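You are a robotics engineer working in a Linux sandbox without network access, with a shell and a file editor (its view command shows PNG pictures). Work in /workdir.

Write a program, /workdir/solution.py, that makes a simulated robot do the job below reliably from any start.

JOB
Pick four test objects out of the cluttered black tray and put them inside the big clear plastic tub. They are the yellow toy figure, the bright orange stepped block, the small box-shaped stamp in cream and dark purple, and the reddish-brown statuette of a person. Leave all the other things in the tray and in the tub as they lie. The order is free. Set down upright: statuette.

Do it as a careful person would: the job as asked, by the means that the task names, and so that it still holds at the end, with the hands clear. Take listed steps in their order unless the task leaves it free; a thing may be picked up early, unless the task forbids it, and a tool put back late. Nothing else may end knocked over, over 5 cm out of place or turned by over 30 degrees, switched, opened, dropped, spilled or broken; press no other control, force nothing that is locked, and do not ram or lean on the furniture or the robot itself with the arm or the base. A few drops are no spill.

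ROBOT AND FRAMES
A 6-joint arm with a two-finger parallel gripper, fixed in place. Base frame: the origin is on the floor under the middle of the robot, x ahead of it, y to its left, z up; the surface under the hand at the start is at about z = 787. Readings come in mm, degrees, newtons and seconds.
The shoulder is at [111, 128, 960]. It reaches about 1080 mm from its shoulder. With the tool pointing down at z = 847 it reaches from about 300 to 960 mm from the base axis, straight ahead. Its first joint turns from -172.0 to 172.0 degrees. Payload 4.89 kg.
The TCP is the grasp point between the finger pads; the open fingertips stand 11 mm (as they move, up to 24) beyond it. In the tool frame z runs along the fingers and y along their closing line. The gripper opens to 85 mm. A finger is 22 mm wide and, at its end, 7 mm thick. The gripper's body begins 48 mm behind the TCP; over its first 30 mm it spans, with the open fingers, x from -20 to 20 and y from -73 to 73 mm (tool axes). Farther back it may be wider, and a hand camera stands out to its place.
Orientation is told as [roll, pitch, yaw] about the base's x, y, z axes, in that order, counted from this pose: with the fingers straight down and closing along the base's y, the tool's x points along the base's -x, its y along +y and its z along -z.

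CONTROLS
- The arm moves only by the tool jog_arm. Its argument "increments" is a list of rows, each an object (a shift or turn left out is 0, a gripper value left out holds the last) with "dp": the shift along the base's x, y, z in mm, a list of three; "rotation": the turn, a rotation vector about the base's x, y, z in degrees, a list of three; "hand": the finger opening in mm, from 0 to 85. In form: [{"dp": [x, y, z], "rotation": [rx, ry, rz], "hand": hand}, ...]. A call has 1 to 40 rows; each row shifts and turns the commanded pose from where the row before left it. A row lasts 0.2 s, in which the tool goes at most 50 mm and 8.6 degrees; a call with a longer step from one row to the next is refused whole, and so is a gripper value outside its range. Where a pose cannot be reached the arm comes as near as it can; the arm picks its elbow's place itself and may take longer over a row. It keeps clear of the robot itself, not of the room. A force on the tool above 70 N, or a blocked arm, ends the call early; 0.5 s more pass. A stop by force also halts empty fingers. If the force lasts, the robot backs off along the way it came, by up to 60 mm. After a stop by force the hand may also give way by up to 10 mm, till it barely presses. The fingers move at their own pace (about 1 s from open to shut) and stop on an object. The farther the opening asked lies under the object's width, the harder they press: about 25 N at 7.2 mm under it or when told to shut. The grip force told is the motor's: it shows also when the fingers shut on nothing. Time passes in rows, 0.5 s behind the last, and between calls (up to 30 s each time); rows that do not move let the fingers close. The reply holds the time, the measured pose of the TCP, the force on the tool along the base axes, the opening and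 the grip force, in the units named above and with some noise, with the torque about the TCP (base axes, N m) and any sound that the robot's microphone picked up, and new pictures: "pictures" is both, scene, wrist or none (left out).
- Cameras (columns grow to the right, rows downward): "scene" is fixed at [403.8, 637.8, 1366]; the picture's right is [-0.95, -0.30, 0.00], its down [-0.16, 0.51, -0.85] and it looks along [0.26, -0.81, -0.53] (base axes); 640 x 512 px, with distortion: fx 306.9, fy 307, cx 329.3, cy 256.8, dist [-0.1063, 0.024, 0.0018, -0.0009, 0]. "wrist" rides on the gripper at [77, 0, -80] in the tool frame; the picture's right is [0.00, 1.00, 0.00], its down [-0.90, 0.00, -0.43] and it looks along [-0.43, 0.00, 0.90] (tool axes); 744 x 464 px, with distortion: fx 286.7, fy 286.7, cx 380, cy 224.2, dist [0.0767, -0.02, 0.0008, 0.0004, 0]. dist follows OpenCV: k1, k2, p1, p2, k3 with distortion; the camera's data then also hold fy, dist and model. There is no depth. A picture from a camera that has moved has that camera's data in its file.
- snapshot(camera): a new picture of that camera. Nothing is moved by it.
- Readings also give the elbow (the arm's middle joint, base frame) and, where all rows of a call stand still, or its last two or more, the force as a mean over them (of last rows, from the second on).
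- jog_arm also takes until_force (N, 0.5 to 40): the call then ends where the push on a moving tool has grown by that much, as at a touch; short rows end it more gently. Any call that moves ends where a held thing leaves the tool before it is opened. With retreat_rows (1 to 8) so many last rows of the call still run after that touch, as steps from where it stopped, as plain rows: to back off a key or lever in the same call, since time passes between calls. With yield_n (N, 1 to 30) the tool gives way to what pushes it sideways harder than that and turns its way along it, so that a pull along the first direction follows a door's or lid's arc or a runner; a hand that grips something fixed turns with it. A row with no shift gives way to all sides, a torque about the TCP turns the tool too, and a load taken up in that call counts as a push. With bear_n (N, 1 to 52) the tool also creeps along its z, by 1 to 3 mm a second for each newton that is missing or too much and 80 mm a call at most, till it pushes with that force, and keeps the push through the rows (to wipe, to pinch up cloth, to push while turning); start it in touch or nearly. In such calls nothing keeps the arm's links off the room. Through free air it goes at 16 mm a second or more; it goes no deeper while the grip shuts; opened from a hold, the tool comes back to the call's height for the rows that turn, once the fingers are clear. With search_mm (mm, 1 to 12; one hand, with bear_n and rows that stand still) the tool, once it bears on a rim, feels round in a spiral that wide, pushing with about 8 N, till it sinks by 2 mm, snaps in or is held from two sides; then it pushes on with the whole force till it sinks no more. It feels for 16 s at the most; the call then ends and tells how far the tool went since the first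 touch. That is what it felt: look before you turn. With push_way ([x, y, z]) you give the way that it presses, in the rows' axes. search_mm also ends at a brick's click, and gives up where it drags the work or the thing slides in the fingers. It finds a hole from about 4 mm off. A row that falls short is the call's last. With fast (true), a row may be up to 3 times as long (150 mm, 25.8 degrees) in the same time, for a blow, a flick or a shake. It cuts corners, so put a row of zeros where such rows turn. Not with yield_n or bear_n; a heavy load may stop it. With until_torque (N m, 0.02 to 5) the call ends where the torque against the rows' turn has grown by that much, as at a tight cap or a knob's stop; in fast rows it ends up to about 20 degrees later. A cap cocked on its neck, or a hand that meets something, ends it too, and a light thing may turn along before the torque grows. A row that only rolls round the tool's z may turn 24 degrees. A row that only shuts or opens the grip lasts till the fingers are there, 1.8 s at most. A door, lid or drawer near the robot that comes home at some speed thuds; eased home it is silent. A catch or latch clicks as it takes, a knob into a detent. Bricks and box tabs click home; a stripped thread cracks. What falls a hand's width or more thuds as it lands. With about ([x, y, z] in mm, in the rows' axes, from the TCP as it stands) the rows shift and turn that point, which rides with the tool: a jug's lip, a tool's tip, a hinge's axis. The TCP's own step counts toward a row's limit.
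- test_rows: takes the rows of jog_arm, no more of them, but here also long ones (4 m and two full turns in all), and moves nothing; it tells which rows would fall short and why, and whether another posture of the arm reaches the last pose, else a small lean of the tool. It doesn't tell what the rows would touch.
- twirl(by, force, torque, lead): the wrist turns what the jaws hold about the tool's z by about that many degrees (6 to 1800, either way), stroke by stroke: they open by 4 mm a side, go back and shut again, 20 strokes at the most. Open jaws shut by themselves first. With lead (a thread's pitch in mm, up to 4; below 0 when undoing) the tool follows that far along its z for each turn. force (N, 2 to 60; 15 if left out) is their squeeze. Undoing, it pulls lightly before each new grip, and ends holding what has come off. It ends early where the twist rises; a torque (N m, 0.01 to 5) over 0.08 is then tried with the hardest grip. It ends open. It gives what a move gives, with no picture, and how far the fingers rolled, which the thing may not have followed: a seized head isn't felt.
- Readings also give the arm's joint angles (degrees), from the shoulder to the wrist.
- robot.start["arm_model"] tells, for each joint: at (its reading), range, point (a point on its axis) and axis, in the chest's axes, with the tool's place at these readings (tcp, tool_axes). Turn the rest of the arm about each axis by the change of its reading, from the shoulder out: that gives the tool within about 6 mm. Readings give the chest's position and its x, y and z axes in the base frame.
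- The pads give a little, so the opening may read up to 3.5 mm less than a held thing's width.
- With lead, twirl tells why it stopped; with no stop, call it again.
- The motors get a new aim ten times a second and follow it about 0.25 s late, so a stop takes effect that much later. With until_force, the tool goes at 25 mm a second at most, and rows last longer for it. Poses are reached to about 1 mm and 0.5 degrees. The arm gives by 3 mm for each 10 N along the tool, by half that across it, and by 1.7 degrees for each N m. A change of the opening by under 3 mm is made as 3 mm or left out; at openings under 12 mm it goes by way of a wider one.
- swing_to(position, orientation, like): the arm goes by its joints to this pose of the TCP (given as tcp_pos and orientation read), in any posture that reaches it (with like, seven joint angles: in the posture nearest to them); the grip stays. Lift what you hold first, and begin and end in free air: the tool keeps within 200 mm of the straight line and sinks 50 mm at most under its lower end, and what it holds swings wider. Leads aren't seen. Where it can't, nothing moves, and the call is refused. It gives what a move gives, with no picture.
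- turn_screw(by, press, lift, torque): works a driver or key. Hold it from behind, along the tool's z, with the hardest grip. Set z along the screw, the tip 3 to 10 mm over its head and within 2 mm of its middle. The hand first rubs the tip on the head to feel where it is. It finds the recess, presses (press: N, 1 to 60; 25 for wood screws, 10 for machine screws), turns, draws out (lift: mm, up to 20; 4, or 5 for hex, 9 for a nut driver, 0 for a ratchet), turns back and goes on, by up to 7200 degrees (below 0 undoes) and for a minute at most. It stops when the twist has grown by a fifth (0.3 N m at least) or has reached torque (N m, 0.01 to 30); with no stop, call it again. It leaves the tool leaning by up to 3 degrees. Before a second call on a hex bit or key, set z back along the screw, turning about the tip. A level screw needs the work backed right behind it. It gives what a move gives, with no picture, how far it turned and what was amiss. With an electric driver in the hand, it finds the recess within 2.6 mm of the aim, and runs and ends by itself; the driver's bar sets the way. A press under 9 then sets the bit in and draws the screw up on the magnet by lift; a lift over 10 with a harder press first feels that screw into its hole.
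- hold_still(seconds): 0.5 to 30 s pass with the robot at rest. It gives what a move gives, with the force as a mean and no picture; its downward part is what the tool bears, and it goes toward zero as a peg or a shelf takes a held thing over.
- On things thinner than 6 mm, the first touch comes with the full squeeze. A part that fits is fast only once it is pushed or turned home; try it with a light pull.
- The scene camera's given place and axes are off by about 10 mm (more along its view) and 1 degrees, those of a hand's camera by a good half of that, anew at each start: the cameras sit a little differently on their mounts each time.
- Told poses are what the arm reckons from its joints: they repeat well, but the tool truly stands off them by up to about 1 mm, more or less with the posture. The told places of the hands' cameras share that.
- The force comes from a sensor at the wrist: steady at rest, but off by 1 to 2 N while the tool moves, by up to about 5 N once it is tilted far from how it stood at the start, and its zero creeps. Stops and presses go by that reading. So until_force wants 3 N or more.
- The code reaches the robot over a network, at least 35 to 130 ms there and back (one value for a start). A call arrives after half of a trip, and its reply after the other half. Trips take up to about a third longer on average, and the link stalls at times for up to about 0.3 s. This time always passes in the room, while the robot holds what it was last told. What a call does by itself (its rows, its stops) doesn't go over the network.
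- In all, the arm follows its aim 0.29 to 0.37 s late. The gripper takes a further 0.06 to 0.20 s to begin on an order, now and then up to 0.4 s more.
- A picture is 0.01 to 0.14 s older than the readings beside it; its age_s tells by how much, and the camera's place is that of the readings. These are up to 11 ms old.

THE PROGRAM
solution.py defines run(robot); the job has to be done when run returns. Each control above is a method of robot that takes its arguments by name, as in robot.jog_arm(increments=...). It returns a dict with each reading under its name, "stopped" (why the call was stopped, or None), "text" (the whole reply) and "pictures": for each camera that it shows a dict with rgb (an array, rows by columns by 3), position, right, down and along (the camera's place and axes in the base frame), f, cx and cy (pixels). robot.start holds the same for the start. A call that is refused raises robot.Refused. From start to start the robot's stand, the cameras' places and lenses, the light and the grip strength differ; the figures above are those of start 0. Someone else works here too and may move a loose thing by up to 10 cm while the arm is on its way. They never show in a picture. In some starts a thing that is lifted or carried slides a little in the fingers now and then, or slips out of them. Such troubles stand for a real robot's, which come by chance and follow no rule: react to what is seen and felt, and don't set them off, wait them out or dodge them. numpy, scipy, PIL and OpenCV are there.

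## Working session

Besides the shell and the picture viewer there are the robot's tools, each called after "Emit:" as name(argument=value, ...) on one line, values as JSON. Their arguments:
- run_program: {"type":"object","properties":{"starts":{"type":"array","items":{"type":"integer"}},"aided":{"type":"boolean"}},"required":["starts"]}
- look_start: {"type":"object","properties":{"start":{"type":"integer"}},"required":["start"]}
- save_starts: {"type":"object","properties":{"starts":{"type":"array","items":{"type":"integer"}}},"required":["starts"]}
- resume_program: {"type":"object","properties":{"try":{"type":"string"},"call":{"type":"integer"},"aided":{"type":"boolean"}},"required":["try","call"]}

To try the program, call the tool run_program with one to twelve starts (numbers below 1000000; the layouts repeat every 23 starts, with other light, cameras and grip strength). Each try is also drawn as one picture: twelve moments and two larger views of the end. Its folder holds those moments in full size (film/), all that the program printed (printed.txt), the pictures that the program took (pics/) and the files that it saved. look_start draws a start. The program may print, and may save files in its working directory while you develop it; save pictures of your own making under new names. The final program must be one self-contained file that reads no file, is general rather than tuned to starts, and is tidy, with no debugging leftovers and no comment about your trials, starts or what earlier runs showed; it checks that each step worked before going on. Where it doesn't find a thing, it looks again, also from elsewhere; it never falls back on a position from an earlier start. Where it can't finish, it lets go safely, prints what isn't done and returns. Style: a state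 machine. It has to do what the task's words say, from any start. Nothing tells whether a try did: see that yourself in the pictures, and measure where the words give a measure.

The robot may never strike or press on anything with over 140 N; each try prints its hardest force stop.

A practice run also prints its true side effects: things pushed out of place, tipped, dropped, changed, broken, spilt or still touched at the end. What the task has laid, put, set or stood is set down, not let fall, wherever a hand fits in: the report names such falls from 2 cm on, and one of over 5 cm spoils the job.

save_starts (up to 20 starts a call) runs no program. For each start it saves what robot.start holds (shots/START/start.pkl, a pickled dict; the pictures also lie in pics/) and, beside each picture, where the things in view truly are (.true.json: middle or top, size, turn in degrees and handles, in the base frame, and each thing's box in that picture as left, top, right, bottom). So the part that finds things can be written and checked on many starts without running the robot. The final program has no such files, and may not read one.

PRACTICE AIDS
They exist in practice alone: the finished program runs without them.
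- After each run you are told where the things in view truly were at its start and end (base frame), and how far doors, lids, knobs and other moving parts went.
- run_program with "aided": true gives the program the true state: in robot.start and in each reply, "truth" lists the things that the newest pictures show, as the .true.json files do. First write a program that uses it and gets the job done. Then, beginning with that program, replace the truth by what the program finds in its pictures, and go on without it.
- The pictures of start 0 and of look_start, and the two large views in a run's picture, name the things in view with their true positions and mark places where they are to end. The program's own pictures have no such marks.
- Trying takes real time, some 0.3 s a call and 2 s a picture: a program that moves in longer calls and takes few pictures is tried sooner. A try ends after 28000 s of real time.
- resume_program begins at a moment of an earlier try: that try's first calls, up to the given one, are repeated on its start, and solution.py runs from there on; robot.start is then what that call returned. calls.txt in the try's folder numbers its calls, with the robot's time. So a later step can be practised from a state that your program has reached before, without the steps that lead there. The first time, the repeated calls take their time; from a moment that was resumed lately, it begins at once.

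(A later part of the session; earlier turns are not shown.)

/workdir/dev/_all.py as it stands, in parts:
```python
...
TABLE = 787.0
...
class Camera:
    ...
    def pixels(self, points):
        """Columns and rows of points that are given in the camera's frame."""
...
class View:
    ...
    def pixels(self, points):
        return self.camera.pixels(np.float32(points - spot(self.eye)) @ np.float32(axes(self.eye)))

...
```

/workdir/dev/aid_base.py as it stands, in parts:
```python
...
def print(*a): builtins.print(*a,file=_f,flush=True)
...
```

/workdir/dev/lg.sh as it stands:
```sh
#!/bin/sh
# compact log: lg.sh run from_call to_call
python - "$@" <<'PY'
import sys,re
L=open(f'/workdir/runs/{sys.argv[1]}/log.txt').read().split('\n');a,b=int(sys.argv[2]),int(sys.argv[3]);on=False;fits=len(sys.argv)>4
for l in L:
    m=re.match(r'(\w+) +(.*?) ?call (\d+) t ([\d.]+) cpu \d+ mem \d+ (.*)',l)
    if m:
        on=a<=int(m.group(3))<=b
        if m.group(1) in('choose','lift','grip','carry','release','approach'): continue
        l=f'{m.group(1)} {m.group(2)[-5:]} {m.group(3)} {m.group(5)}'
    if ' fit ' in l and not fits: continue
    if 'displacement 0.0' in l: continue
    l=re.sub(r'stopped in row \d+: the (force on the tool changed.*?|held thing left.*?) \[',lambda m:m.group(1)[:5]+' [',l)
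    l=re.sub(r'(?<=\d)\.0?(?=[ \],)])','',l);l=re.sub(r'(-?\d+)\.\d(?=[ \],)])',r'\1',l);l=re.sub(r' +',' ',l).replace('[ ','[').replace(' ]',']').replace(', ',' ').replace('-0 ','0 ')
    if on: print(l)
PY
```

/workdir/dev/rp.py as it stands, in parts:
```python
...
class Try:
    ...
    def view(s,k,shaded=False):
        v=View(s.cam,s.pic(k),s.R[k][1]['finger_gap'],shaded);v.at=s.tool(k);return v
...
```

View /workdir/dev/o.png

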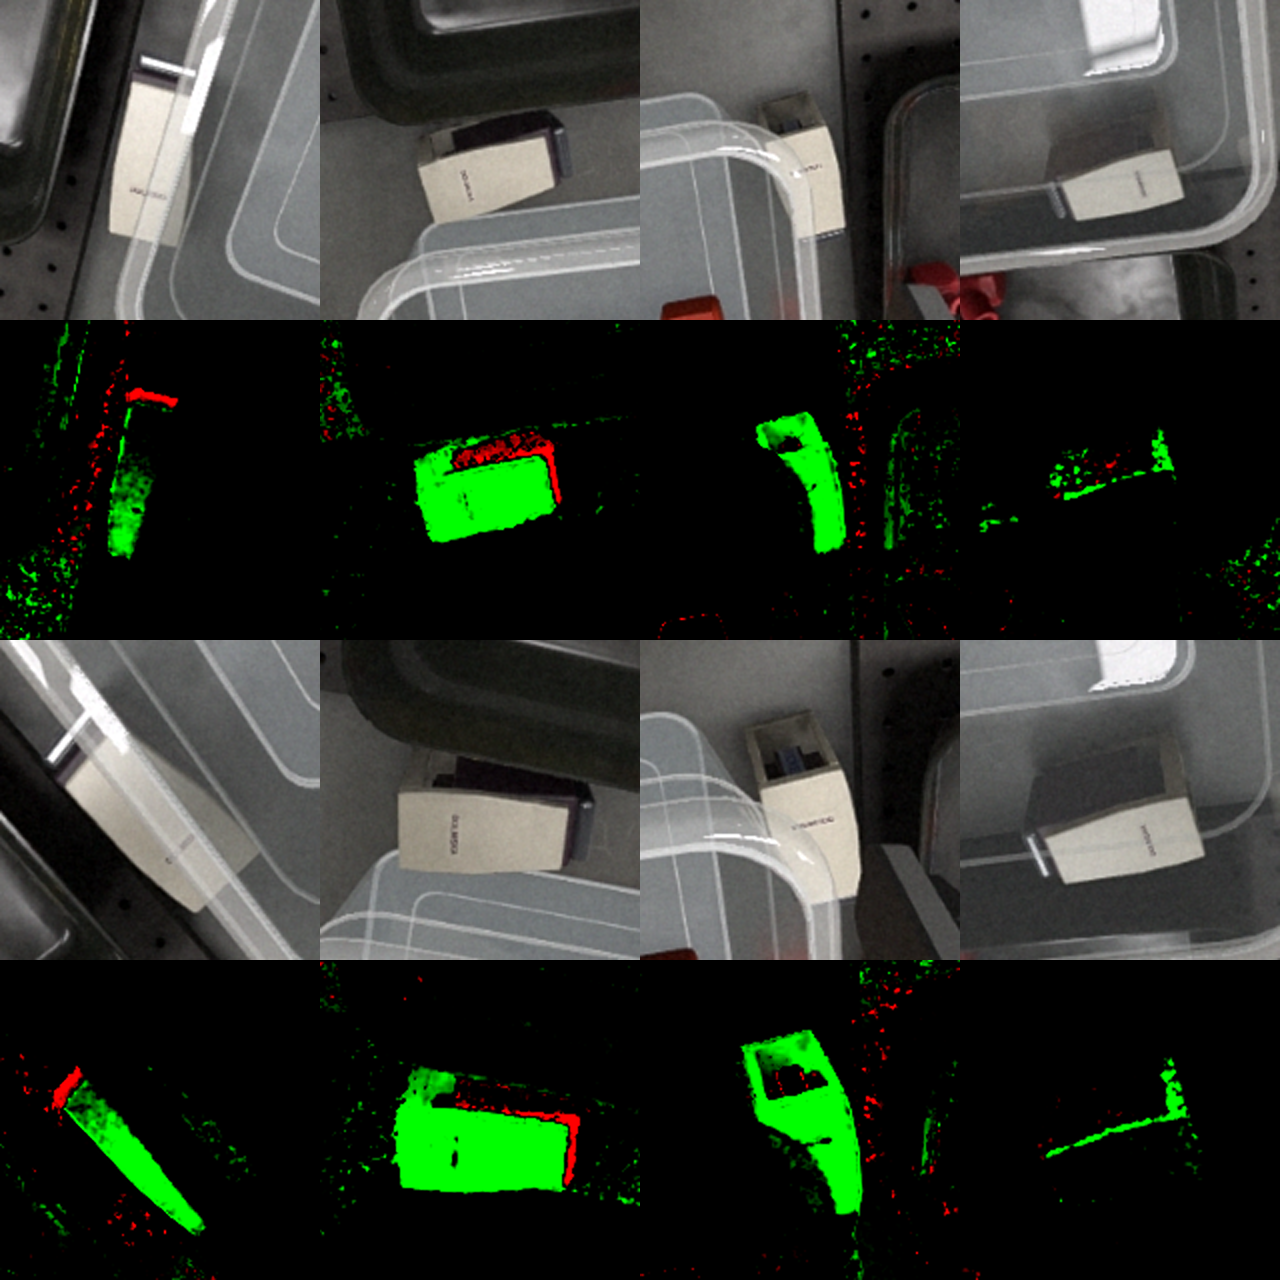

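```bash
cd /workdir/dev; cat > t75b.py <<'E'
from rp import *
T=Try('028_start75')
for k in list(range(174,190))+list(range(238,262)):
    r=T.R[k][1]
    print(k,np.round(r['tcp_pos']),np.round(r['orientation']),np.round(r['joint angles']),r['stopped'], [l for l in r['text'].split('\n') if 'short' in l or 'reach' in l][:1])
print(T.R[0][1]['arm_model']['point'][0],T.R[0][1]['joint angles'])
E
python t75b.py | cut -c1-260; cat ../src/f_plan.py | sed -n 1,215p
```

```text
174 [ 783.  630. 1046.] [   5.   30. -128.] [ 32.  55.   0.  35. 120.  85. 163.] None []
175 [ 606.  618. 1045.] [-26.  -8. 115.] [ 39.  34.   0.  71. 131.  89. -74.] None []
176 [ 267.   65. 1036.] [ -4.  -1. 121.] [ -27.  -53.    0.  134.   83.   86. -148.] None []
177 [ 267.   23. 1036.] [  -1.    3. -162.] [-38. -54.   0. 134.  81.  87. 123.] None []
178 [ 268.  -90. 1035.] [  0.  -0. 138.] [-59. -46.   0. 133.  86.  90. 163.] None []
179 [ 276.  -49. 1029.] [   0.   -0. -130.] [-50. -48.   0. 134.  86.  90.  80.] None []
180 [ 243. -126. 1028.] [ -0.   0. -30.] [-71. -48.   0. 134.  87.  90. -42.] None []
181 [ 267. -187. 1029.] [ 0.  0. 50.] [ -71.  -35.    0.  131.   95.   90. -121.] None []
182 [ 158. -299. 1006.] [  -0.   -0. -170.] [-97. -28.   0. 131. 103.  90.  73.] None []
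183 [ 158. -227.  999.] [   0.   -0. -100.] [-99. -42.   0. 137.  95.  90.   0.] None []
184 [ 116. -308.  999.] [  0.   0. -10.] [-105.  -28.    0.  132.  104.   90.  -95.] None []
185 [ 210. -356.  999.] [ 0.  0. 70.] [ -87.  -14.    0.  124.  109.   90. -157.] None []
186 [ 249. -402.  983.] [-11.  17.  78.] [ -86.  -13.    0.  133.  139.   84. -165.] None []
187 [ 141. -427. 1002.] [ -2.  -4. -60.] [-98. -10.   0. 121. 116.  89. -38.] None []
188 [ 117. -526.  996.] [ 0. -0. 10.] [ -99.    6.    0.  105.  111.   90. -109.] None []
189 [ 243. -525.  996.] [ 0.  0. 80.] [ -85.   10.    0.  101.  111.   90. -165.] None []
238 [675. -94. 967.] [-0.  0. 10.] [-21.  20.   0.  92. 113.  90. -31.] None []
239 [745. -43. 966.] [  0.  -0. -80.] [-15.  28.   0.  80. 109.  90.  65.] None []
240 [ 719. -126.  967.] [   0.   -0. -160.] [-22.  26.   0.  83. 109.  90. 138.] None []
241 [244. 163. 975.] [ 0.  0. 93.] [  8. -41.   0. 140.  99.  90. -84.] None []
242 [231. 170. 975.] [  0.   0. 100.] [ 11. -42.   0. 141.  98.  90. -88.] None []
243 [168. 208. 975.] [ 0.  0. 72.] [ 28. -44.   0. 141.  97.  90. -44.] None ["out of reach, approached as far as the arm can: row 6 (row 6: the arm would meet the robot's body; short by 14.0 mm and 6.0 degrees)"]
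244 [168. 208. 975.] [ 0.  0. 72.] [ 28. -44.   0. 141.  97.  90. -44.] None ["out of reach, approached as far as the arm can: row 1 (row 1: the arm would meet the robot's body; short by 4.0 mm and 6.0 degrees)"]
245 [168. 208. 975.] [ 0.  0. 72.] [ 28. -44.   0. 141.  97.  90. -44.] None ["out of reach, approached as far as the arm can: row 1 (row 1: the arm would meet the robot's body; short by 3.0 mm and 6.0 degrees)"]
246 [ 727. -247. 1005.] [ -0.  -0. -40.] [-31.  30.   0.  71. 102.  90.   9.] None []
247 [ 866. -189. 1026.] [   0.    0. -120.] [-22.  50.   0.  35.  85.  90.  98.] None []
248 [ 940. -327. 1005.] [   7.   19. -179.] [-30.  58.   0.  30. 108.  87. 151.] None []
249 [ 815. -487.  994.] [  2.  10. 160.] [-42.  57.   0.  30.  96.  88. 158.] None []
250 [ 724. -384. 1000.] [  1.   5. 160.] [-40.  36.   0.  65. 105.  89. 160.] None []
251 [ 740. -418. 1007.] [ 0.  0. 30.] [-41.  44.   0.  48.  92.  90. -71.] None []
252 [ 850. -190.  999.] [  0.   5. -10.] [-23.  51.   0.  35.  82.  91. -12.] None []
253 [192. 219. 956.] [  0.   0. 141.] [  28.  -38.    0.  142.  104.   90. -114.] None ["out of reach, approached as far as the arm can: row 23 (row 23: the arm would meet the robot's body; short by 10.0 mm and 2.0 degrees)"]
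254 [192. 219. 956.] [  0.   0. 141.] [  28.  -38.    0.  142.  104.   90. -114.] None ["out of reach, approached as far as the arm can: row 1 (row 1: the arm would meet the robot's body; short by 18.0 mm and 3.0 degrees)"]
255 [192. 219. 956.] [  0.   0. 141.] [  28.  -38.    0.  142.  104.   90. -114.] None ["out of reach, approached as far as the arm can: row 1 (row 1: the arm would meet the robot's body; short by 10.0 mm and 6.0 degrees)"]
256 [192. 219. 956.] [  0.   0. 141.] [  28.  -38.    0.  142.  104.   90. -114.] None ["out of reach, approached as far as the arm can: row 1 (row 1: the arm would meet the robot's body; short by 4.0 mm and 7.0 degrees)"]
257 [192. 219. 956.] [  0.   0. 141.] [  28.  -38.    0.  142.  104.   90. -113.] None ["out of reach, approached as far as the arm can: row 1 (row 1: the arm would meet the robot's body; short by 3.0 mm and 5.0 degrees)"]
258 [192. 219. 956.] [  0.   0. 141.] [  28.  -38.    0.  142.  104.   90. -113.] None ["out of reach, approached as far as the arm can: row 1 (row 1: the arm would meet the robot's body; short by 32.0 mm and 0.0 degrees)"]
259 [192. 219. 956.] [  0.   0. 141.] [  28.  -38.    0.  142.  104.   90. -113.] None []
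260 [192. 219. 956.] [  0.   0. 141.] [  28.  -38.    0.  142.  104.   90. -113.] None ["out of reach, approached as far as the arm can: row 1 (row 1: the arm would meet the robot's body; short by 33.0 mm and 0.0 degrees)"]
261 [192. 219. 956.] [  0.   0. 141.] [  28.  -38.    0.  142.  104.   90. -113.] None []
[60.0, 0.0, 0.0] [4.0, 1.9, 0.0, 83.4, 85.2, 90.0, 4.1]


# ---------------------------------------------------------------- planning

def hand_points(gap):
    """Points on the fingers, the palm, the gripper's body and the camera, in the tool's frame."""
    points = []
    for half, outline in finger_parts(gap):
        rim = np.linspace(outline, np.roll(outline, 1, 0), 4, endpoint=False).reshape(-1, 2)
        points += [np.insert(rim, 0, x, 1) for x in (-half, half)] + [np.insert(outline, 0, 0, 1)]
    points.append(lattice([-18, -6, 6, 18], [-20, -10, 0, 10, 20], [-48]).reshape(-1, 3))
    around = yawed(np.arange(0, 360, 24))[:, 0]
    points += [radius * around + z * UP for radius, z in ((38, -60), (38, -85), (40, -110), (45, -140), (45, -175))]
    cube = lattice(*[[-1, 0, 1]] * 3).reshape(-1, 3)
    return np.vstack(points + [22 * cube + (77, 0, -81), 16 * cube[::2] + (-48, 0, -115)])


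STEEPEST = 68.0      # the most that the tool leans
BARRED = 1e5         # the cost of a pose on a route that the arm can't take
RELEASE = 10.0       # how much wider than a thing the fingers open to let go of it
HANDS = np.float32([hand_points(gap) for gap in range(0, 88, 2)])


def hand(gaps):
    return HANDS[np.rint(np.clip(gaps, 0, OPEN) / 2).astype(int)]


def settable(thing, holds, widths, up, spare=3):
    """Whether the thing, held so, can lie on a floor with this side up: the hand comes from above, and the
    fingertips stay off the floor by so much."""
    rise = up @ axes(holds)
    tips = (spot(holds) @ up + fingertip(widths) * rise[..., 2] - 11 * np.abs(rise[..., 0])
            - (widths / 2 + 8) * np.abs(rise[..., 1]))
    return (rise[..., 2] < -np.cos(np.radians(STEEPEST))) & (tips > np.min(thing.points @ up) + spare)


def release_gaps(thing, hold, gap):
    """The openings at which to let go of a thing, first those at which the fingers draw back clear of it."""
    plays = RELEASE + np.array([1, -5, 10, 22])
    gaps, way = np.minimum(gap + plays, OPEN), backed(hold, np.arange(0, 30, 3)[:, None])
    rooms = [min(thing.distance(placed(way, fingers)).min(), 1.5) for fingers in hand(gaps)]
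    return gaps[np.argsort(0.12 * np.abs(plays - RELEASE) - rooms)]


def pinches_along(thing, frame):
    """The firm pinches with the tool's axes along this frame of the thing: rows of the TCP, the middle of the
    pressed patch, the width, and how far the thing may slide before it is lost."""
    local = thing.skin @ frame
    corner = local.min(0) - (10, 0, 36)
    index = np.rint((local - corner) / 2).astype(int)
    faces = np.full((2, index[:, 0].max() + 6, index[:, 2].max() + 18), -999, np.float32)
    for face, side in zip(faces, (1, -1)):
        np.maximum.at(face, (index[:, 0], index[:, 2]), side * local[:, 1])
    pads = np.lib.stride_tricks.sliding_window_view(faces[..., :-2], (11, 19), (1, 2))[:, ::2]
    touch = pads.max((3, 4))
    patch = (pads >= touch[..., None, None] - 1.5).all(0)[..., 2:-2, :-2]
    swept = ndimage.maximum_filter1d(np.maximum.accumulate(faces, 2), 15, 1)[:, 5:-5:2, 20:]
    width = touch.sum(0)
    i, j = np.nonzero((patch.sum((2, 3)) >= 6) & (width > 8) & (width < 76) & (swept.sum(0) < width + 3))
    patch, width = patch[i, j], width[i, j]
    tips = np.stack([corner[0] + 4 * i + 10, (touch[0] - touch[1])[i, j] / 2, corner[2] + 2 * j + 36], 1)
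    pad = lattice(np.arange(-6, 7, 2), [0], np.arange(-36, -3, 2))[:, 0]
    middles = tips + np.einsum('nuw,uwc->nc', patch, pad) / patch.sum((1, 2))[:, None]
    tcps = tips - np.multiply.outer(fingertip(width), UP)
    free = thing.distance((hand(width + 10) + tcps[:, None] + 2 * UP) @ frame.T).min(1) > 2
    return np.c_[tcps @ frame.T, middles @ frame.T, width, 36 - 2 * patch.any(1).argmax(1)][free]


class Pinches:
    """All the ways in which the fingers can take a thing, in its own frame."""

    def __init__(self, thing):
        y = np.eye(3)[1]
        frames = np.vstack([turn(shortest_turn(y, axis)) @ turn(np.outer(np.arange(0, 360, 15), y))
                            for axis in thing.pinch_axes])
        found = [pinches_along(thing, frame) for frame in frames]
        ways = np.repeat(np.arange(len(frames)), [len(rows) for rows in found])
        ways, rows = np.r_[ways, ways + len(frames)], np.vstack(found * 2)
        self.holds = pose(np.vstack([frames, frames @ yawed(180)])[ways], rows[:, :3])
        self.patches, self.widths, self.depths = rows[:, 3:6], rows[:, 6], rows[:, 7]
        self.kinds = 64 * ways + sum(settable(thing, self.holds, self.widths, up) * 2 ** k
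                                     for k, up in enumerate(thing.rests))
        self.doubts = 14.0 * (np.abs(self.holds[:, :3, 1]).max(1) < 0.99)

    def doubt(self, grasp, amount):
        """Makes this grasp and those like it less welcome."""
        apart = norm(spot(self.holds) - spot(grasp.hold)) / 20 + angle(self.holds[:, :3, 2], grasp.hold[:3, 2]) / 50
        alike = np.abs(self.holds[:, :3, 1] @ grasp.hold[:3, 1]) > 0.9
        self.doubts += amount * alike * np.maximum(1 - apart, 0)


Grasp = collections.namedtuple('Grasp', 'merit tool hold patch width opening')
Berth = collections.namedtuple('Berth', 'merit thing grasp pose')


def clearance(space, poses, points):
    """The least room round the points at each of the poses."""
    room = np.zeros(len(poses))
    for first in range(0, len(poses), 400):
        some = slice(first, first + 400)
        room[some] = space(placed(np.float32(poses[some]), points[some] if points.ndim == 3 else points)).min(1)
    return room


def lack(room, wanted):
    return np.maximum(wanted - room, 0)


def tightness(room):
    return 0.6 * lack(room, 11) + 1.5 * lack(room, 3) + 10 * lack(room, -3)


class Planner:
    """Finds routes and grasps in the world as it stands, without the things that are gone."""

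    def __init__(self, arm, world, gone=()):
        self.arm, self.firm, self.loose = arm, world.firm(gone), world.loose()
        in_tray = world.tray.depth > 0
        heights = np.max([self.firm, self.loose, np.where(in_tray, TABLE + world.tray.top + 12, TABLE + 15)], 0)
        self.ceiling = cv2.dilate(np.float32(heights), disc(12)) + 32
        ball = 82 ** 2 - np.sum(lattice(*[4 * CELL * np.arange(-10, 11)] * 2) ** 2, -1)
        self.over_wrist = ndimage.grey_dilation(ndimage.maximum_filter(heights, 4)[2::4, 2::4], footprint=ball > 0,
                                                structure=np.sqrt(np.abs(ball)))
        awkward = in_tray | (norm(MAP - arm.base[:2]) < 400)
        self.delicate = cv2.dilate(np.float32(awkward + 2 * (world.contents > 0) * (world.tub.depth > 0)), disc(20))

    def feasible(self, tools, spare=0):
        """Whether the arm reaches the poses with its wrist clear of the room."""
        joints = self.arm.posture(tools)[4]
        rows, columns = cells(joints)
        return self.arm.reaches(tools, spare) & np.all(joints[..., 2] > self.over_wrist[rows // 4, columns // 4], 0)

    def route(self, start, end, gap, load=None):
        """The cost and the poses of a way from above start to above end, with the load's points in the
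        tool's frame. It keeps low and carries nothing over other things where it needn't."""
        a, b = self.arm.coordinates(start), self.arm.coordinates(end)
        count = int(max(norm(b[:2] - a[:2]) / (45 if load is None else 24), norm(b[3:] - a[3:]) / 7)) + 3
        t = np.linspace(0, 1, count)[:, None]
        line = a + t * (b - a)
        bends = lattice(*[np.arange(-4, 5)] * 2).reshape(-1, 2) * min(110, norm(b[:2] - a[:2]) / 4)
        aside = bends @ (3 * t * (1 - t) * np.c_[1 - t, t]).T
        tools = pose(turn(line[:, 3:] * (1, 1, 0)) @ yawed(line[:, 5]) @ DOWN,
                     line[:, :3] + aside[..., None] * unit(np.cross((b - a)[:3], UP)))
        points = placed(np.float32(tools), hand(gap) if load is None else np.vstack([hand(gap), load]))
        need = spot(tools)[..., 2] + np.max(self.ceiling[cells(points)] - points[..., 2], -1)
        steps = norm(np.diff(spot(tools)[..., :2], axis=1, prepend=spot(tools)[:, :1, :2]))
        run = np.cumsum(steps, 1)
        slack = 0.8 * np.maximum(np.abs(run[:, None] - run[..., None]) - 30, 0)
        spot(tools)[..., 2] = np.maximum(spot(tools)[..., 2], np.max(need[:, None] - slack, -1))
        cost = run[:, -1] + np.abs(np.diff(spot(tools)[..., 2], axis=1)).sum(1) / 2 + norm(b[3:] - a[3:]) / 2
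        if load is not None:
            cost += 4 * np.sum(self.delicate[cells(points[..., -len(load):, :])].mean(-1) * steps, 1)
        cost += np.sum(4000 * ~self.feasible(tools) + BARRED * ~self.feasible(tools, -15), 1)
        return cost.min(), tools[cost.argmin()]

    def sidestep(self, tool, gap, load):
        """The level shift that takes the hand and its load out from under a rim before they rise."""
        shifts = np.multiply.outer([0, 10, 20, 30, 40], yawed(np.arange(0, 360, 30))[:, 0]).reshape(-1, 3)
        space = Space(self.firm, window(spot(tool), 250))
        room = clearance(space, shifted(tool, shifts + 24 * UP), np.vstack([hand(gap), load]))
        return shifts[np.argmin(lack(room, 14) + 0.3 * norm(shifts))]

    def grasps(self, thing, at, steepest=STEEPEST):
        """The best grasp of each kind on the thing at this pose, best first."""
        pinches = thing.pinches
        tools = at @ pinches.holds
        levers = norm(((pinches.patches - thing.middle) @ axes(at).T)[:, :2])
        merits = pinches.depths - lack(pinches.depths, 18) - 0.4 * levers - 0.12 * lean(tools) - pinches.doubts
        used = np.flatnonzero((lean(tools) < steepest) & settable(thing, pinches.holds, pinches.widths, at[2, :3]))
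        used = used[self.feasible(tools[used], 4) & self.feasible(shifted(tools[used], 110 * UP))]
        tools, merits, widths = tools[used], merits[used], pinches.widths[used]
        part = window(spot(at), 230)
        firm, loose = Space(self.firm, part), Space(self.loose, part)

        def trouble(poses, gaps):
            room = clearance(firm, poses, hand(gaps))
            return (np.where(room < 2, np.inf, 2.5 * lack(room, 6))
                    + 2 * lack(clearance(loose, poses, hand(gaps)), 5))

        openings = np.minimum(widths + [[20], [14], [10]], OPEN)
        troubles = np.array([np.max([trouble(backed(tools, back), gaps) for back in (0, 14, 28, 45)], 0)
                             + 0.4 * lack(gaps - widths, 20) for gaps in openings])
        merits = merits - np.maximum(troubles.min(0), trouble(tools, widths))
        order = np.argsort(-merits)[:np.isfinite(merits).sum()]
        order = order[np.sort(np.unique(pinches.kinds[used][order], return_index=True)[1])]
        return [Grasp(merits[k], tools[k], pinches.holds[used[k]], pinches.patches[used[k]], widths[k],
                      openings[troubles[:, k].argmin(), k]) for k in order]

    def presses(self, thing, space):
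        """The best poses at which the shut fingertips press on the thing from above, and their merits."""
        points, centre = placed(thing.pose, thing.skin), thing.centre()
        aims = centre + np.multiply.outer([0, 40], yawed(np.arange(0, 360, 45))[:, 0]).reshape(-1, 1, 3)
        crests = points[np.unique(np.argmax(points[:, 2] - 0.4 * norm((points - aims)[..., :2]), 1))]
        leans = turn(np.multiply.outer([18, 35, 50], yawed(np.arange(0, 360, 45))[:, 0]).reshape(-1, 3))
        rotations = (np.r_[leans, [np.eye(3)]][:, None] @ yawed(np.arange(0, 360, 30)) @ DOWN).reshape(-1, 3, 3)
        tips = hand(0) @ rotations.swapaxes(1, 2)
        lowest = tips[..., 2:] < tips[..., 2:].min(1, keepdims=True) + 1
        tools = pose(rotations, crests[:, None] - (tips * lowest).sum(1) / lowest.sum(1)).reshape(-1, 4, 4)
        merits = -0.3 * (lean(tools) + np.repeat(norm((crests - centre)[:, :2]), len(rotations)))
        room = np.min([clearance(space, shifted(tools, rise * UP), hand(0)) for rise in (0, 25, 50)], 0)
        used = np.flatnonzero((room > 2) & self.feasible(tools, 4) & self.feasible(shifted(tools, 50 * UP), 4))
        used = used[np.argsort(tightness(room[used]) - merits[used])[:250]]
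        return tools[used], merits[used]

    def drag(self, thing, least):
        """For a thing that is hemmed in: where the shut fingertips press on it, and the shift after which
        there is a grasp of more than the least merit; None if there is no such shift."""
        space = Space(np.maximum(self.firm, self.loose), window(thing.centre(), 330))
        tools, handiness = self.presses(thing, space)
        found = []
        for shift in np.multiply.outer([20, 35, 60, 90], yawed(np.arange(0, 360, 20))[:, 0]).reshape(-1, 3):
            steps = np.outer(np.linspace(0, 1, 6), shift)
            room = clearance(space, shifted(thing.pose, steps + 8 * UP), thing.points[:400])
            if len(tools) and room.min() >= min(room[0], 0) - 4:
                path = shifted(tools, steps[:, None])
```

```bash
cd /workdir; cat src/e_world.py; cat src/b_camera.py
```

```text
# ---------------------------------------------------------------- the tub, the tray and what is in the way

def bright_lines(view):
    grey = np.log(blur(np.float32(view.rgb).min(2), 0.8) + 10)
    ridge = cv2.morphologyEx(grey, cv2.MORPH_TOPHAT, cv2.getStructuringElement(cv2.MORPH_ELLIPSE, (9, 9)))
    return blur(np.float32(band(ridge, 0.12, 9, 0.15) * (blur(view.layer(hsv)[1], 3) < 0.25)), 1)


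def dark_edges(view):
    grey = np.log(blur(np.float32(view.rgb).max(2), 1) + 6)
    edge = band(np.hypot(cv2.Sobel(grey, -1, 1, 0), cv2.Sobel(grey, -1, 0, 1)), 0.4, 99, 0.5)
    return edge * band(cv2.erode(grey, np.ones((7, 7))), -9, np.percentile(grey, 45), 0.2)


def steep(view):
    """The uncovered pixels that look well down."""
    grid = lattice(*[np.arange(4, size, 8) for size in view.camera.shape])
    slant = angle(view.camera.rays(grid[..., ::-1]) @ axes(view.eye).T, -UP).reshape(grid.shape[:2])
    return view.layer(uncovered) * cv2.resize(np.float32(band(slant, -99, 48, 10)), view.camera.shape[::-1])


def along(corners, z, weight, inset=0):
    """Marks every 4 mm along a line of corners, inset to its right: x, y, z and weight."""
    marks = []
    for a, b in zip(np.array(corners[:-1], float), np.array(corners[1:], float)):
        way = unit(b - a)
        marks += [(*(a + t * way + inset * way[::-1] * (1, -1)), z, weight) for t in np.arange(20, norm(b - a) - 20, 4)]
    return marks


CELL = 2.0
MAP = np.float32(lattice(np.arange(100, 1300, CELL), np.arange(-840, 760, CELL)))


class Bin:
    """The tub or the tray: the outlines and heights of its floor and rim, the width of its lip, the power by
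    which its walls curve up, and the marks by which it is found."""

    def __init__(self, foot, rim, floor, top, lip, curve, marks, layer):
        self.foot, self.rim, self.floor, self.top, self.lip, self.curve = foot, rim, floor, top, lip, curve
        self.marks, self.layer = np.array(marks), layer
        self.pose = self.depth = self.heights = None

    def score(self, views, poses):
        points, total, seen = placed(poses, self.marks[:, :3]), 0, 0
        for view in views:
            free = view.sample(view.layer(steep), points)
            total = total + (view.sample(view.layer(self.layer), points) * free) @ self.marks[:, 3]
            seen = seen + free.sum(1)
        return total / (seen + 0.2 * len(self.marks) * len(views))

    def search(self, views):
        """Finds it anywhere on the table; tells whether it did."""
        coarse, size, levels, guesses = MAP[::3, ::3], 3 * CELL, {}, []
        for z in set(self.marks[:, 2]):
            points = at_level(MAP, TABLE + z)
            free = [view.sample(view.layer(steep), points) for view in views]
            total = sum(view.sample(view.layer(self.layer), points) * f for view, f in zip(views, free))
            levels[z] = np.pad(blur(total / (sum(free) + 1), 2)[::3, ::3], 64)
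        for yaw in np.arange(0, 360, 2):
            cells, fits = np.rint(self.marks[:, :3] @ yawed(yaw).T / size).astype(int) + 64, 0
            for z, level in levels.items():
                pattern, own = np.zeros((129, 129), np.float32), self.marks[:, 2] == z
                np.add.at(pattern, (cells[own, 0], cells[own, 1]), self.marks[own, 3])
                fits = fits + cv2.matchTemplate(level, pattern, cv2.TM_CCORR)
            place = coarse[np.unravel_index(fits.argmax(), fits.shape)]
            guesses.append((fits.max(), pose(yawed(yaw), [*place, TABLE])))
        seeds = distinct(np.array([at for _, at in sorted(guesses, key=lambda guess: -guess[0])]), 5, 3)
        self.pose, strength = self.settle(views, seeds)
        return strength > 0.12

    def settle(self, views, seeds):
        poses, scores = climb(lambda poses: self.score(views, poses), seeds, [[0.7], [4], [4]] * LEVEL, 14)
        return poses[0], scores[0]

    def track(self, views):
        """Finds it anew near where it was."""
        seeds = shifted(self.pose, at_level(lattice(*[np.arange(-105, 106, 5)] * 2).reshape(-1, 2), 0))
        seeds = seeds[np.argsort(-self.score(views, seeds))[:2]]
        self.pose, _ = self.settle(views, np.vstack([self.pose[None], seeds]))
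        self.stand()

    def inside(self, points):
        """How far inside the floor's outline the points lie."""
        return -polygon_distance(placed(self.pose, np.pad(self.foot, ((0, 0), (0, 1))))[:, :2], points[..., :2])

    def stand(self):
        """Works out its floor and walls on the map."""
        self.depth = self.inside(MAP)
        beyond = polygon_distance(placed(self.pose, np.pad(self.rim, ((0, 0), (0, 1))))[:, :2], MAP)
        slope = np.clip(self.depth / np.minimum(self.depth + np.minimum(beyond, 0), -1e-3), 0, 1) * (self.depth < 0)
        rise = slope ** self.curve * (self.top - self.floor)
        self.heights = np.where(beyond < self.lip, TABLE + self.floor + rise, 0)


def make_bins():
    foot = [(270, -192), (-277, -160), (-280, 181), (268, 165)]
    shoulder = [(260, -214), (-289, -182), (-296, 203), (60, 193.5)]
    rim = [(260, -222), (-291, -189), (-300, 212), (60, 201)]
    tub = Bin(foot, [(280, -215), (-285, -182), (-292, 204), (280, 186)], 3, 137, 17, 1,
              along(foot + foot[:1], 4, 1) + along(shoulder, 89, 1) + along(rim, 134, 1), bright_lines)
    edge = [(250, -216), (0, -208.5), (-251.5, -198), (-249, 207), (0, 214), (252, 214), (250, -216)]
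    tray = Bin([(222, -186), (-222, -168), (-220, 176), (222, 188)],
               [(238, -204), (-240, -187), (-238, 196), (240, 203)], 16, 76, 14, 5,
               along(edge, 75, 1.5) + along(edge, 75, -0.75, 8) + along(edge, 75, -0.75, -8)
               + along([(-222, -180), (-219, 170)], 18, 1), dark_edges)
    return tub, tray


def clear_of(view, things):
    """The pixels that show neither the gripper nor one of these things."""
    return without(view, np.reshape([placed(thing.pose, thing.points[:800]) for thing in things], (-1, 3)), 4.2)


def relief(views, things, flat):
    """Heights over the cells at which three views show the same pattern or colour; 0 where they don't."""
    def mean(image):
        return cv2.blur(image, (5, 5))

    levels = np.arange(TABLE, TABLE + 130, 3)
    images = [np.dstack([np.sqrt(blur(view.layer(balanced), 0.7) + 8), clear_of(view, things)]) for view in views]
    pattern, colour = np.zeros((2,) + flat.shape[:2] + levels.shape, np.float32)
    trios = list(itertools.combinations(range(len(views)), 3))
    for k, z in enumerate(levels):
        samples = [view.sample(image, at_level(flat, z)) for view, image in zip(views, images)]
        tones = [np.ascontiguousarray(sample[..., :3]) for sample in samples]
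        means, tints = [mean(sample) for sample in samples], [unit(tone) for tone in tones]

        def together(i, j):
            return (mean(np.einsum('xyc,xyc->xy', tones[i], tones[j]))
                    - np.einsum('xyc,xyc->xy', means[i][..., :3], means[j][..., :3]))

        gains = [(means[i][..., 3] > 0.99) / np.sqrt(together(i, i) + 0.06) for i in range(len(views))]
        vivid = [(tint.sum(2) < 1.724) & (tone.sum(2) > 18) & (sample[..., 3] > 0.99)
                 for tint, tone, sample in zip(tints, tones, samples)]
        alike, same = {}, {}
        for i, j in itertools.combinations(range(len(views)), 2):
            apart = 2 - 2 * np.einsum('xyc,xyc->xy', tints[i], tints[j])
            alike[i, j] = together(i, j) * gains[i] * gains[j] - 6 * mean(apart)
            same[i, j] = vivid[i] & vivid[j] & (apart < 0.006)
        for i, j, h in trios:
            pattern[..., k] = np.maximum(pattern[..., k], np.min([alike[i, j], alike[i, h], alike[j, h]], 0))
            colour[..., k] += same[i, j] & same[i, h] & same[j, h]
    best, heights = pattern.max(2), levels[pattern.argmax(2)]
    rival = np.where(np.abs(levels - heights[..., None]) > 9, pattern, 0).max(2)
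    sharp = (best > 0.72) & (best > rival + 0.1)
    plain = (colour ** 2 @ levels) / np.maximum((colour ** 2).sum(2), 1) * (colour.sum(2) >= 3)
    heights = np.where(sharp, heights, plain)
    around = np.lib.stride_tricks.sliding_window_view(np.pad(heights, 2), (5, 5))
    return heights * ((np.abs(around - heights[..., None, None]) < 7).sum((2, 3)) >= 10)


def hull(views, things, flat, floor):
    """Heights up to which something may stand over the cells, from where the views see the bare floor.
    The floor has the commonest look at the given points; glare and thin lines pass for floor too."""
    levels = floor[0, 2] + np.arange(2, 125, 5)
    bare, seen = np.zeros((2,) + flat.shape[:2] + levels.shape, np.float32)
    for view in views:
        image, free = cv2.medianBlur(view.layer(balanced), 5), clear_of(view, things)
        colours = view.sample(image, floor)[view.sample(free, floor) > 0.99]
        colours = colours[np.ptp(colours, axis=1) < 0.18 * colours.max(1)]
        if len(colours) > 50:
            ratio = (image + 6) / (np.median(colours, 0) + 6)
            brightness = ratio.mean(2)
            leeway = (0.06 + 0.08 * band(brightness, 1.3, 99, 0.3)) * brightness
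            like = (brightness > 0.8) & (np.ptp(ratio, axis=2) < leeway)
            like = cv2.morphologyEx(np.float32(like), cv2.MORPH_CLOSE, np.ones((3, 3)))
            both = np.dstack([like * free, free])
            for k, z in enumerate(levels):
                sample = view.sample(both, at_level(flat, z))
                bare[..., k] += sample[..., 0]
                seen[..., k] += sample[..., 1]
    heights = np.where(bare > np.clip(0.3 * seen, 0.5, 1.7), 0, levels + 3).max(2)
    open_floor = bare[..., 0] > np.maximum(0.65 * seen[..., 0], 1.7)
    return cv2.morphologyEx(np.float32(heights * ~open_floor), cv2.MORPH_OPEN, np.ones((3, 3)))


def cells(points):
    index = np.rint((points[..., :2] - MAP[0, 0]) / CELL).astype(int)
    return index[..., 0].clip(0, MAP.shape[0] - 1), index[..., 1].clip(0, MAP.shape[1] - 1)


def window(points, margin):
    """The part of the map round these points."""
    points = np.reshape(points, (-1, np.shape(points)[-1]))[:, :2]
    low, high = cells(points.min(0) - margin), cells(points.max(0) + margin)
    return slice(low[0], high[0] + 1), slice(low[1], high[1] + 1)


def disc(radius):
    return cv2.getStructuringElement(cv2.MORPH_ELLIPSE, (2 * round(radius / CELL) + 1,) * 2)


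def tops(points):
    """The points as heights on the map."""
    heights = np.zeros(MAP.shape[:2], np.float32)
    np.maximum.at(heights, cells(points), points[:, 2])
    return heights


class Space:
    """How far a point is, sideways, from anything that reaches up to its height; negative inside."""

    def __init__(self, heights, part):
        heights, self.corner = heights[part], np.r_[MAP[part][0, 0], TABLE - 4]
        levels = np.arange(TABLE - 4, max(heights.max(), TABLE) + 6, CELL)
        self.values = np.zeros(heights.shape + levels.shape, np.int8)
        for k, z in enumerate(levels):
            taken = np.uint8(heights > z - 2)
            outside, inside = (CELL * cv2.distanceTransform(mask, cv2.DIST_L2, 5).clip(0, 30)
                               for mask in (1 - taken, taken))
            self.values[..., k] = np.where(taken, -np.minimum(inside - 1, heights - z + 3), outside - 1)

    def __call__(self, points):
        index = np.moveaxis(np.rint((points - self.corner) / CELL).astype(np.int32), -1, 0)
        return self.values.take(np.ravel_multi_index(index, self.values.shape, mode='clip'))


class World:
    """Heights of all that the hand has to keep off."""

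    def __init__(self):
        self.tub, self.tray = make_bins()
        self.things = make_things()
        self.clutter, self.contents = np.zeros((2,) + MAP.shape[:2], np.float32)

    def placed_things(self, gone=()):
        return [thing for thing in self.things if thing.pose is not None and thing not in gone]

    def ground(self):
        return np.maximum(np.maximum(self.tub.heights, self.tray.heights), TABLE)

    def known(self, gone=()):
        skins = [placed(thing.pose, thing.skin) for thing in self.placed_things(gone)]
        return tops(np.vstack([np.zeros((0, 3))] + skins))

    def firm(self, gone=()):
        """The walls and the known things."""
        return np.maximum(self.ground(), self.known(gone))

    def loose(self):
        """The other things, as far as the pictures tell."""
        return np.maximum(self.clutter, self.contents)

    def sense_clutter(self, views, middle):
        part = window(middle, 120)
        walls = ((self.tub.heights > 0) & (self.tub.depth < 4)) | ((self.tray.heights > 0) & (self.tray.depth < 0))
        unknown = 1 - cv2.dilate(np.uint8(walls | (self.known() > 0)), disc(4))
        heights = relief(views, self.placed_things(), MAP[part]) * unknown[part]
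        self.clutter[part] = heights * (heights > self.ground()[part] + 6)

    def sense_floor(self, views, area, z):
        """Maps what stands on a plain floor at height z; where the known things screen it, nothing is added."""
        part, things = window(MAP[area], 0), self.placed_things()
        heights = np.zeros_like(self.contents)
        heights[part] = hull(views, things, MAP[part], at_level(MAP[area][::15], z))
        screened = cv2.dilate(np.uint8(self.known() > 0), disc(30)) > 0
        heights = np.where(screened, np.minimum(heights, self.contents), heights)
        heights = cv2.morphologyEx(heights * area, cv2.MORPH_CLOSE, disc(10))
        if heights.any():
            part = window(MAP[heights > 0], 10)
            surface = relief(views[:6], things, MAP[part])
            surface = cv2.dilate(cv2.morphologyEx(np.float32(surface), cv2.MORPH_CLOSE, disc(12)), disc(4))
            broad = cv2.morphologyEx(np.uint8(surface > 0), cv2.MORPH_OPEN, disc(24)) > 0
            heights[part][broad] = np.minimum(heights[part], surface + 5)[broad]
        self.contents[area], self.clutter[area] = heights[area], 0


# ---------------------------------------------------------------- the hand camera

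class Camera:
    """The hand camera's lens, its place on the tool and its colour balance."""

    def __init__(self, picture, tool):
        self.matrix = np.array([[picture['f'], 0, picture['cx']],
                                [0, picture.get('fy', picture['f']), picture['cy']], [0, 0, 1.0]])
        self.dist = np.array(picture.get('dist', np.zeros(5)), float)
        self.shape = picture['rgb'].shape[:2]
        self.error = np.eye(4)
        self.balance = np.ones(3, np.float32)
        self.told_mount = inverse(tool) @ self.told(picture)

    @staticmethod
    def told(picture):
        left, _, right = np.linalg.svd(np.array([picture[k] for k in ('right', 'down', 'along')], float).T)
        return pose(left @ right, picture['position'])

    @property
    def mount(self):
        return self.told_mount @ self.error

    def pixels(self, points):
        """Columns and rows of points that are given in the camera's frame."""
        k1, k2, p1, p2, k3 = self.dist.tolist()
        (fx, _, cx), (_, fy, cy) = self.matrix[:2].tolist()
        depth = np.maximum(points[..., 2], 1e-2)
        x, y = (points[..., 0] / depth).clip(-3, 3), (points[..., 1] / depth).clip(-3, 3)
        square = np.minimum(x * x + y * y, 3.0)
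        gain = 1 + square * (k1 + square * (k2 + square * k3)) + 2 * (p1 * y + p2 * x)
        return (x * gain + p2 * square) * fx + cx, (y * gain + p1 * square) * fy + cy

    def rays(self, pixels):
        flat = cv2.undistortPoints(np.array(pixels, float).reshape(-1, 1, 2), self.matrix, self.dist)[:, 0]
        return np.c_[flat, np.ones(len(flat))]

    def hidden(self, gap):
        """The pixels that the gripper covers at this opening."""
        mask = np.zeros(self.shape, np.uint8)
        palm = (20, np.array([(-40, -50), (40, -50), (40, -82), (-40, -82)]))
        for half, outline in finger_parts(gap) + [palm]:
            rim = np.linspace(outline, np.roll(outline, 1, 0), 6).reshape(-1, 2)
            corners = np.vstack([np.insert(rim, 0, x, 1) for x in (-half, half)])
            pixels = np.stack(self.pixels(placed(inverse(self.mount), corners)), 1)
            cv2.fillConvexPoly(mask, cv2.convexHull(pixels.round().astype(np.int32)), 1)
        return cv2.dilate(mask, np.ones((7, 7))) > 0

    def whiten(self, views):
        """Takes the colour cast from the many grey surfaces in the pictures."""
        colours = np.vstack([blur(np.float32(view.rgb), 3)[::8, ::8].reshape(-1, 3) for view in views])
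        colours = colours[(colours.min(1) > 35) & (colours.max(1) < 230)]
        shares = colours / colours.mean(1, keepdims=True)
        grey = np.median(shares, 0)
        self.balance = 1 / np.median(shares[norm(shares - grey) < 0.1], 0)

    def calibrate(self, views):
        """Corrects the mount so that features matched between views lie on crossing rays."""
        sift = cv2.SIFT_create(2500, contrastThreshold=0.02, enable_precise_upscale=True)
        features = []
        for view in views:
            grey = cv2.cvtColor(view.rgb, cv2.COLOR_RGB2GRAY)
            grey = cv2.convertScaleAbs(grey, alpha=np.clip(220 / np.percentile(grey, 99), 1, 3))
            keys, codes = sift.detectAndCompute(grey, np.uint8(~self.hidden(view.gap)))
            small = np.array([key.size < 12 for key in keys])
            features.append((self.rays([key.pt for key in keys])[small],
                             np.sqrt(codes / codes.sum(1, keepdims=True))[small]))
        owners, rays = [], []
        for i, j in itertools.combinations(range(len(views)), 2):
            if norm(spot(views[i].told) - spot(views[j].told)) > 30:
                likeness = features[i][1] @ features[j][1].T
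                best = likeness.argmax(1)
                second, first = (1 - np.partition(likeness, -2, axis=1)[:, -2:]).T
                good = (first < 0.56 * second) & (likeness.argmax(0)[best] == np.arange(len(best)))
                owners += [(i, j)] * int(good.sum())
                rays.append(np.stack([features[i][0][good], features[j][0][best[good]]], 1))
        owners, rays, told = np.array(owners), np.vstack(rays), np.array([view.told for view in views])

        def misses(error, used):
            eyes = (told @ pose(turn(error[:3]), error[3:]))[owners[used]]
            sights = np.einsum('nkij,nkj->nki', axes(eyes), rays[used])
            normals = np.cross(sights, (spot(eyes[:, 1]) - spot(eyes[:, 0]))[:, None])
            lines = np.einsum('nkij,nki->nkj', axes(eyes), normals[:, ::-1])
            return self.matrix[0, 0] * np.sum(normals[:, 0] * sights[:, 1], 1) / norm(lines[..., :2].reshape(-1, 4))

        error = np.zeros(6)
        for gate, scale in ((25, 3), (6, 1), (2, 0.5), (1.2, 0.3)):
            used = np.abs(misses(error, slice(None))) < gate
            error = optimize.least_squares(lambda e: np.r_[misses(e, used), 0.3 * e[:3], 0.03 * e[3:]],
                                           error, loss='cauchy', f_scale=scale).x
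        self.error = pose(turn(error[:3]), error[3:])


class View:
    """One picture of the hand camera; shaded tells that the hand's shadow lies on what is looked for."""

    def __init__(self, camera, picture, gap, shaded=False):
        self.camera, self.gap, self.shaded = camera, gap, shaded
        self.rgb, self.told = np.array(picture['rgb'], np.uint8), camera.told(picture)
        self.layers = {}

    @property
    def eye(self):
        return self.told @ self.camera.error

    def layer(self, maker):
        """What the maker derives from the picture, worked out once."""
        if maker not in self.layers:
            self.layers[maker] = maker(self)
        return self.layers[maker]

    def pixels(self, points):
        return self.camera.pixels(np.float32(points - spot(self.eye)) @ np.float32(axes(self.eye)))

    def sample(self, image, points):
        return lookup(image, *self.pixels(points))


def lookup(image, columns, rows):
    """The image at these places, 0 outside it."""
    flat = [np.float32(a).reshape(-1, a.shape[-1]) for a in (columns, rows)]
    parts = [cv2.remap(image, flat[0][i:i + 30000], flat[1][i:i + 30000], cv2.INTER_LINEAR)
             for i in range(0, len(flat[0]), 30000)]
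    return np.concatenate(parts).reshape(columns.shape + image.shape[2:])


def blur(image, sigma):
    return cv2.GaussianBlur(image, (0, 0), sigma)


def uncovered(view):
    return np.float32(~view.camera.hidden(view.gap))
```

```bash
cd /workdir/dev; ./lg.sh 028_start75 165 262 fits | grep -E "fit|located" | cut -c1-110; cat > t75c.py <<'E'
from rp import *
T=Try('028_start75')
tiles=[]
for k in (177,181,185,189,241,171):
    v=T.view(k); im=v.rgb.copy()
    for x in range(200,1300,100):
        p=np.array([[x,y,TABLE] for y in range(-900,901,20)],float); c,r=v.pixels(p)
        for a,b,q in zip(c,r,p):
            cv2.circle(im,(int(a),int(b)),1,(255,0,0) if x!=300 else (0,255,0),-1)
            if q[1]%200==0: cv2.putText(im,f'{x},{q[1]:.0f}',(int(a),int(b)),0,0.35,(255,255,0),1)
    tiles.append(im)
cv2.imwrite('/workdir/dev/o.png',np.vstack([np.hstack(tiles[i:i+2]) for i in (0,2,4)])[...,::-1])
E
python t75c.py
```

```text
 fit ple stamp score 0.01 purity 0.04 [958 709 991 146 17 -43] False
 located False ple stamp False true ([703 -97 817] -33 90)
 located False ple stamp False true ([703 -97 817] -33 90)
 fit ple stamp score 0.10 purity 0.18 [184 -271 891 26 92 -17] False
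 fit ple stamp score 0.12 purity 0.21 [185 -286 861 0 76 -140] True
 located True ple stamp [185 -286 861 0 76 -140] true ([703 -97 817] -33 90)
 fit ple stamp score 0.12 purity 0.23 [171 -473 857 3 67 -146] True
 fit ple stamp score 0.15 purity 0.27 [179 -485 839 -42 157 68] True
 fit ple stamp score -0.21 purity -0.30 [188 -308 858 23 114 -116] False
 located True ple stamp [171 -473 857 3 67 -146] true ([703 -97 817] -33 90)
 fit ple stamp score 0.09 purity 0.22 [167 -637 848 74 52 -120] False
 fit ple stamp score 0.10 purity 0.26 [167 -646 847 -38 52 -95] False
 fit ple stamp score -0.17 purity -0.23 [146 -472 851 6 113 -114] False
 located False ple stamp [171 -473 857 3 67 -146] true ([703 -97 817] -33 90)
 fit ple stamp score 0.05 purity 0.07 [703 -96 817 89 6 6] False
 fit ple stamp score 0.05 purity 0.07 [703 -96 817 89 6 6] False
 located False ple stamp False true ([703 -97 817] -33 90)
 fit ple stamp score -0.09 purity -0.19 [699 -78 830 84 88 -58] False
 fit ple stamp score -0.09 purity -0.19 [699 -78 829 -50 53 80] False
 located False ple stamp False true ([703 -97 817] -33 90)
 fit ple stamp score -0.08 purity -0.11 [703 -97 817 -90 -4 4] False
 fit ple stamp score -0.01 purity -0.09 [745 3 993 -140 27 -58] False
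 located False ple stamp False true ([703 -97 817] -33 90)
 located False ple stamp False true ([703 -97 817] -33 90)
 located False ple stamp False true ([703 -97 817] -33 90)
 fit ple stamp score 0.07 purity 0.17 [164 -318 891 23 87 -23] False
 fit ple stamp score 0.07 purity 0.19 [130 -258 840 -22 135 70] False
 located False ple stamp False true ([703 -97 817] -33 90)
 fit ple stamp score 0.03 purity 0.03 [703 -96 817 90 7 7] False
 fit ple stamp score -0.06 purity -0.08 [699 -95 816 -4 129 -124] False
 located False ple stamp False true ([703 -97 817] -33 90)
 fit ple stamp score 0.04 purity 0.06 [702 -93 817 -85 -3 6] False
 fit ple stamp score -0.02 purity -0.02 [695 -91 820 10 -128 115] False
 located False ple stamp False true ([703 -97 817] -33 90)
 fit ple stamp score 0.09 purity 0.15 [162 218 880 5 81 109] False
 fit ple stamp score 0.11 purity 0.16 [162 235 843 115 -4 -46] True
 located True ple stamp [162 235 843 115 -4 -46] true ([703 -97 817] -33 90)
 fit ple stamp score 0.24 purity 0.33 [178 230 959 105 91 23] True
 fit ple stamp score 0.20 purity 0.34 [195 221 982 -28 -22 69] True
 fit ple stamp score -0.01 purity -0.02 [148 244 852 91 -22 -30] False
 located True ple stamp [195 221 982 -28 -22 69] true ([703 -97 817] -33 90)
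 fit ple stamp score 0.24 purity 0.36 [184 230 967 113 86 30] True
 fit ple stamp score 0.17 purity 0.31 [195 209 980 -21 148 -54] True
 fit ple stamp score 0.18 purity 0.31 [192 219 983 -22 -24 65] True
 located True ple stamp [195 209 980 -21 148 -54] true ([703 -97 817] -33 90)Traceback (most recent call last):
  File "/workdir/dev/t75c.py", line 5, in <module>
    v=T.view(k); im=v.rgb.copy()
  File "/workdir/dev/rp.py", line 18, in view
    v=View(s.cam,s.pic(k),s.R[k][1]['finger_gap'],shaded);v.at=s.tool(k);return v
                 ~~~~~^^^
  File "/workdir/dev/rp.py", line 16, in pic
    p=dict(s.R[k][1]['pictures']['wrist']);p['rgb']=cv2.imread(s.files[k])[...,::-1].copy();return p
           ~~~~~~~~~~~~~~~~~~~~~^^^^^^^^^
KeyError: 'wrist'
```

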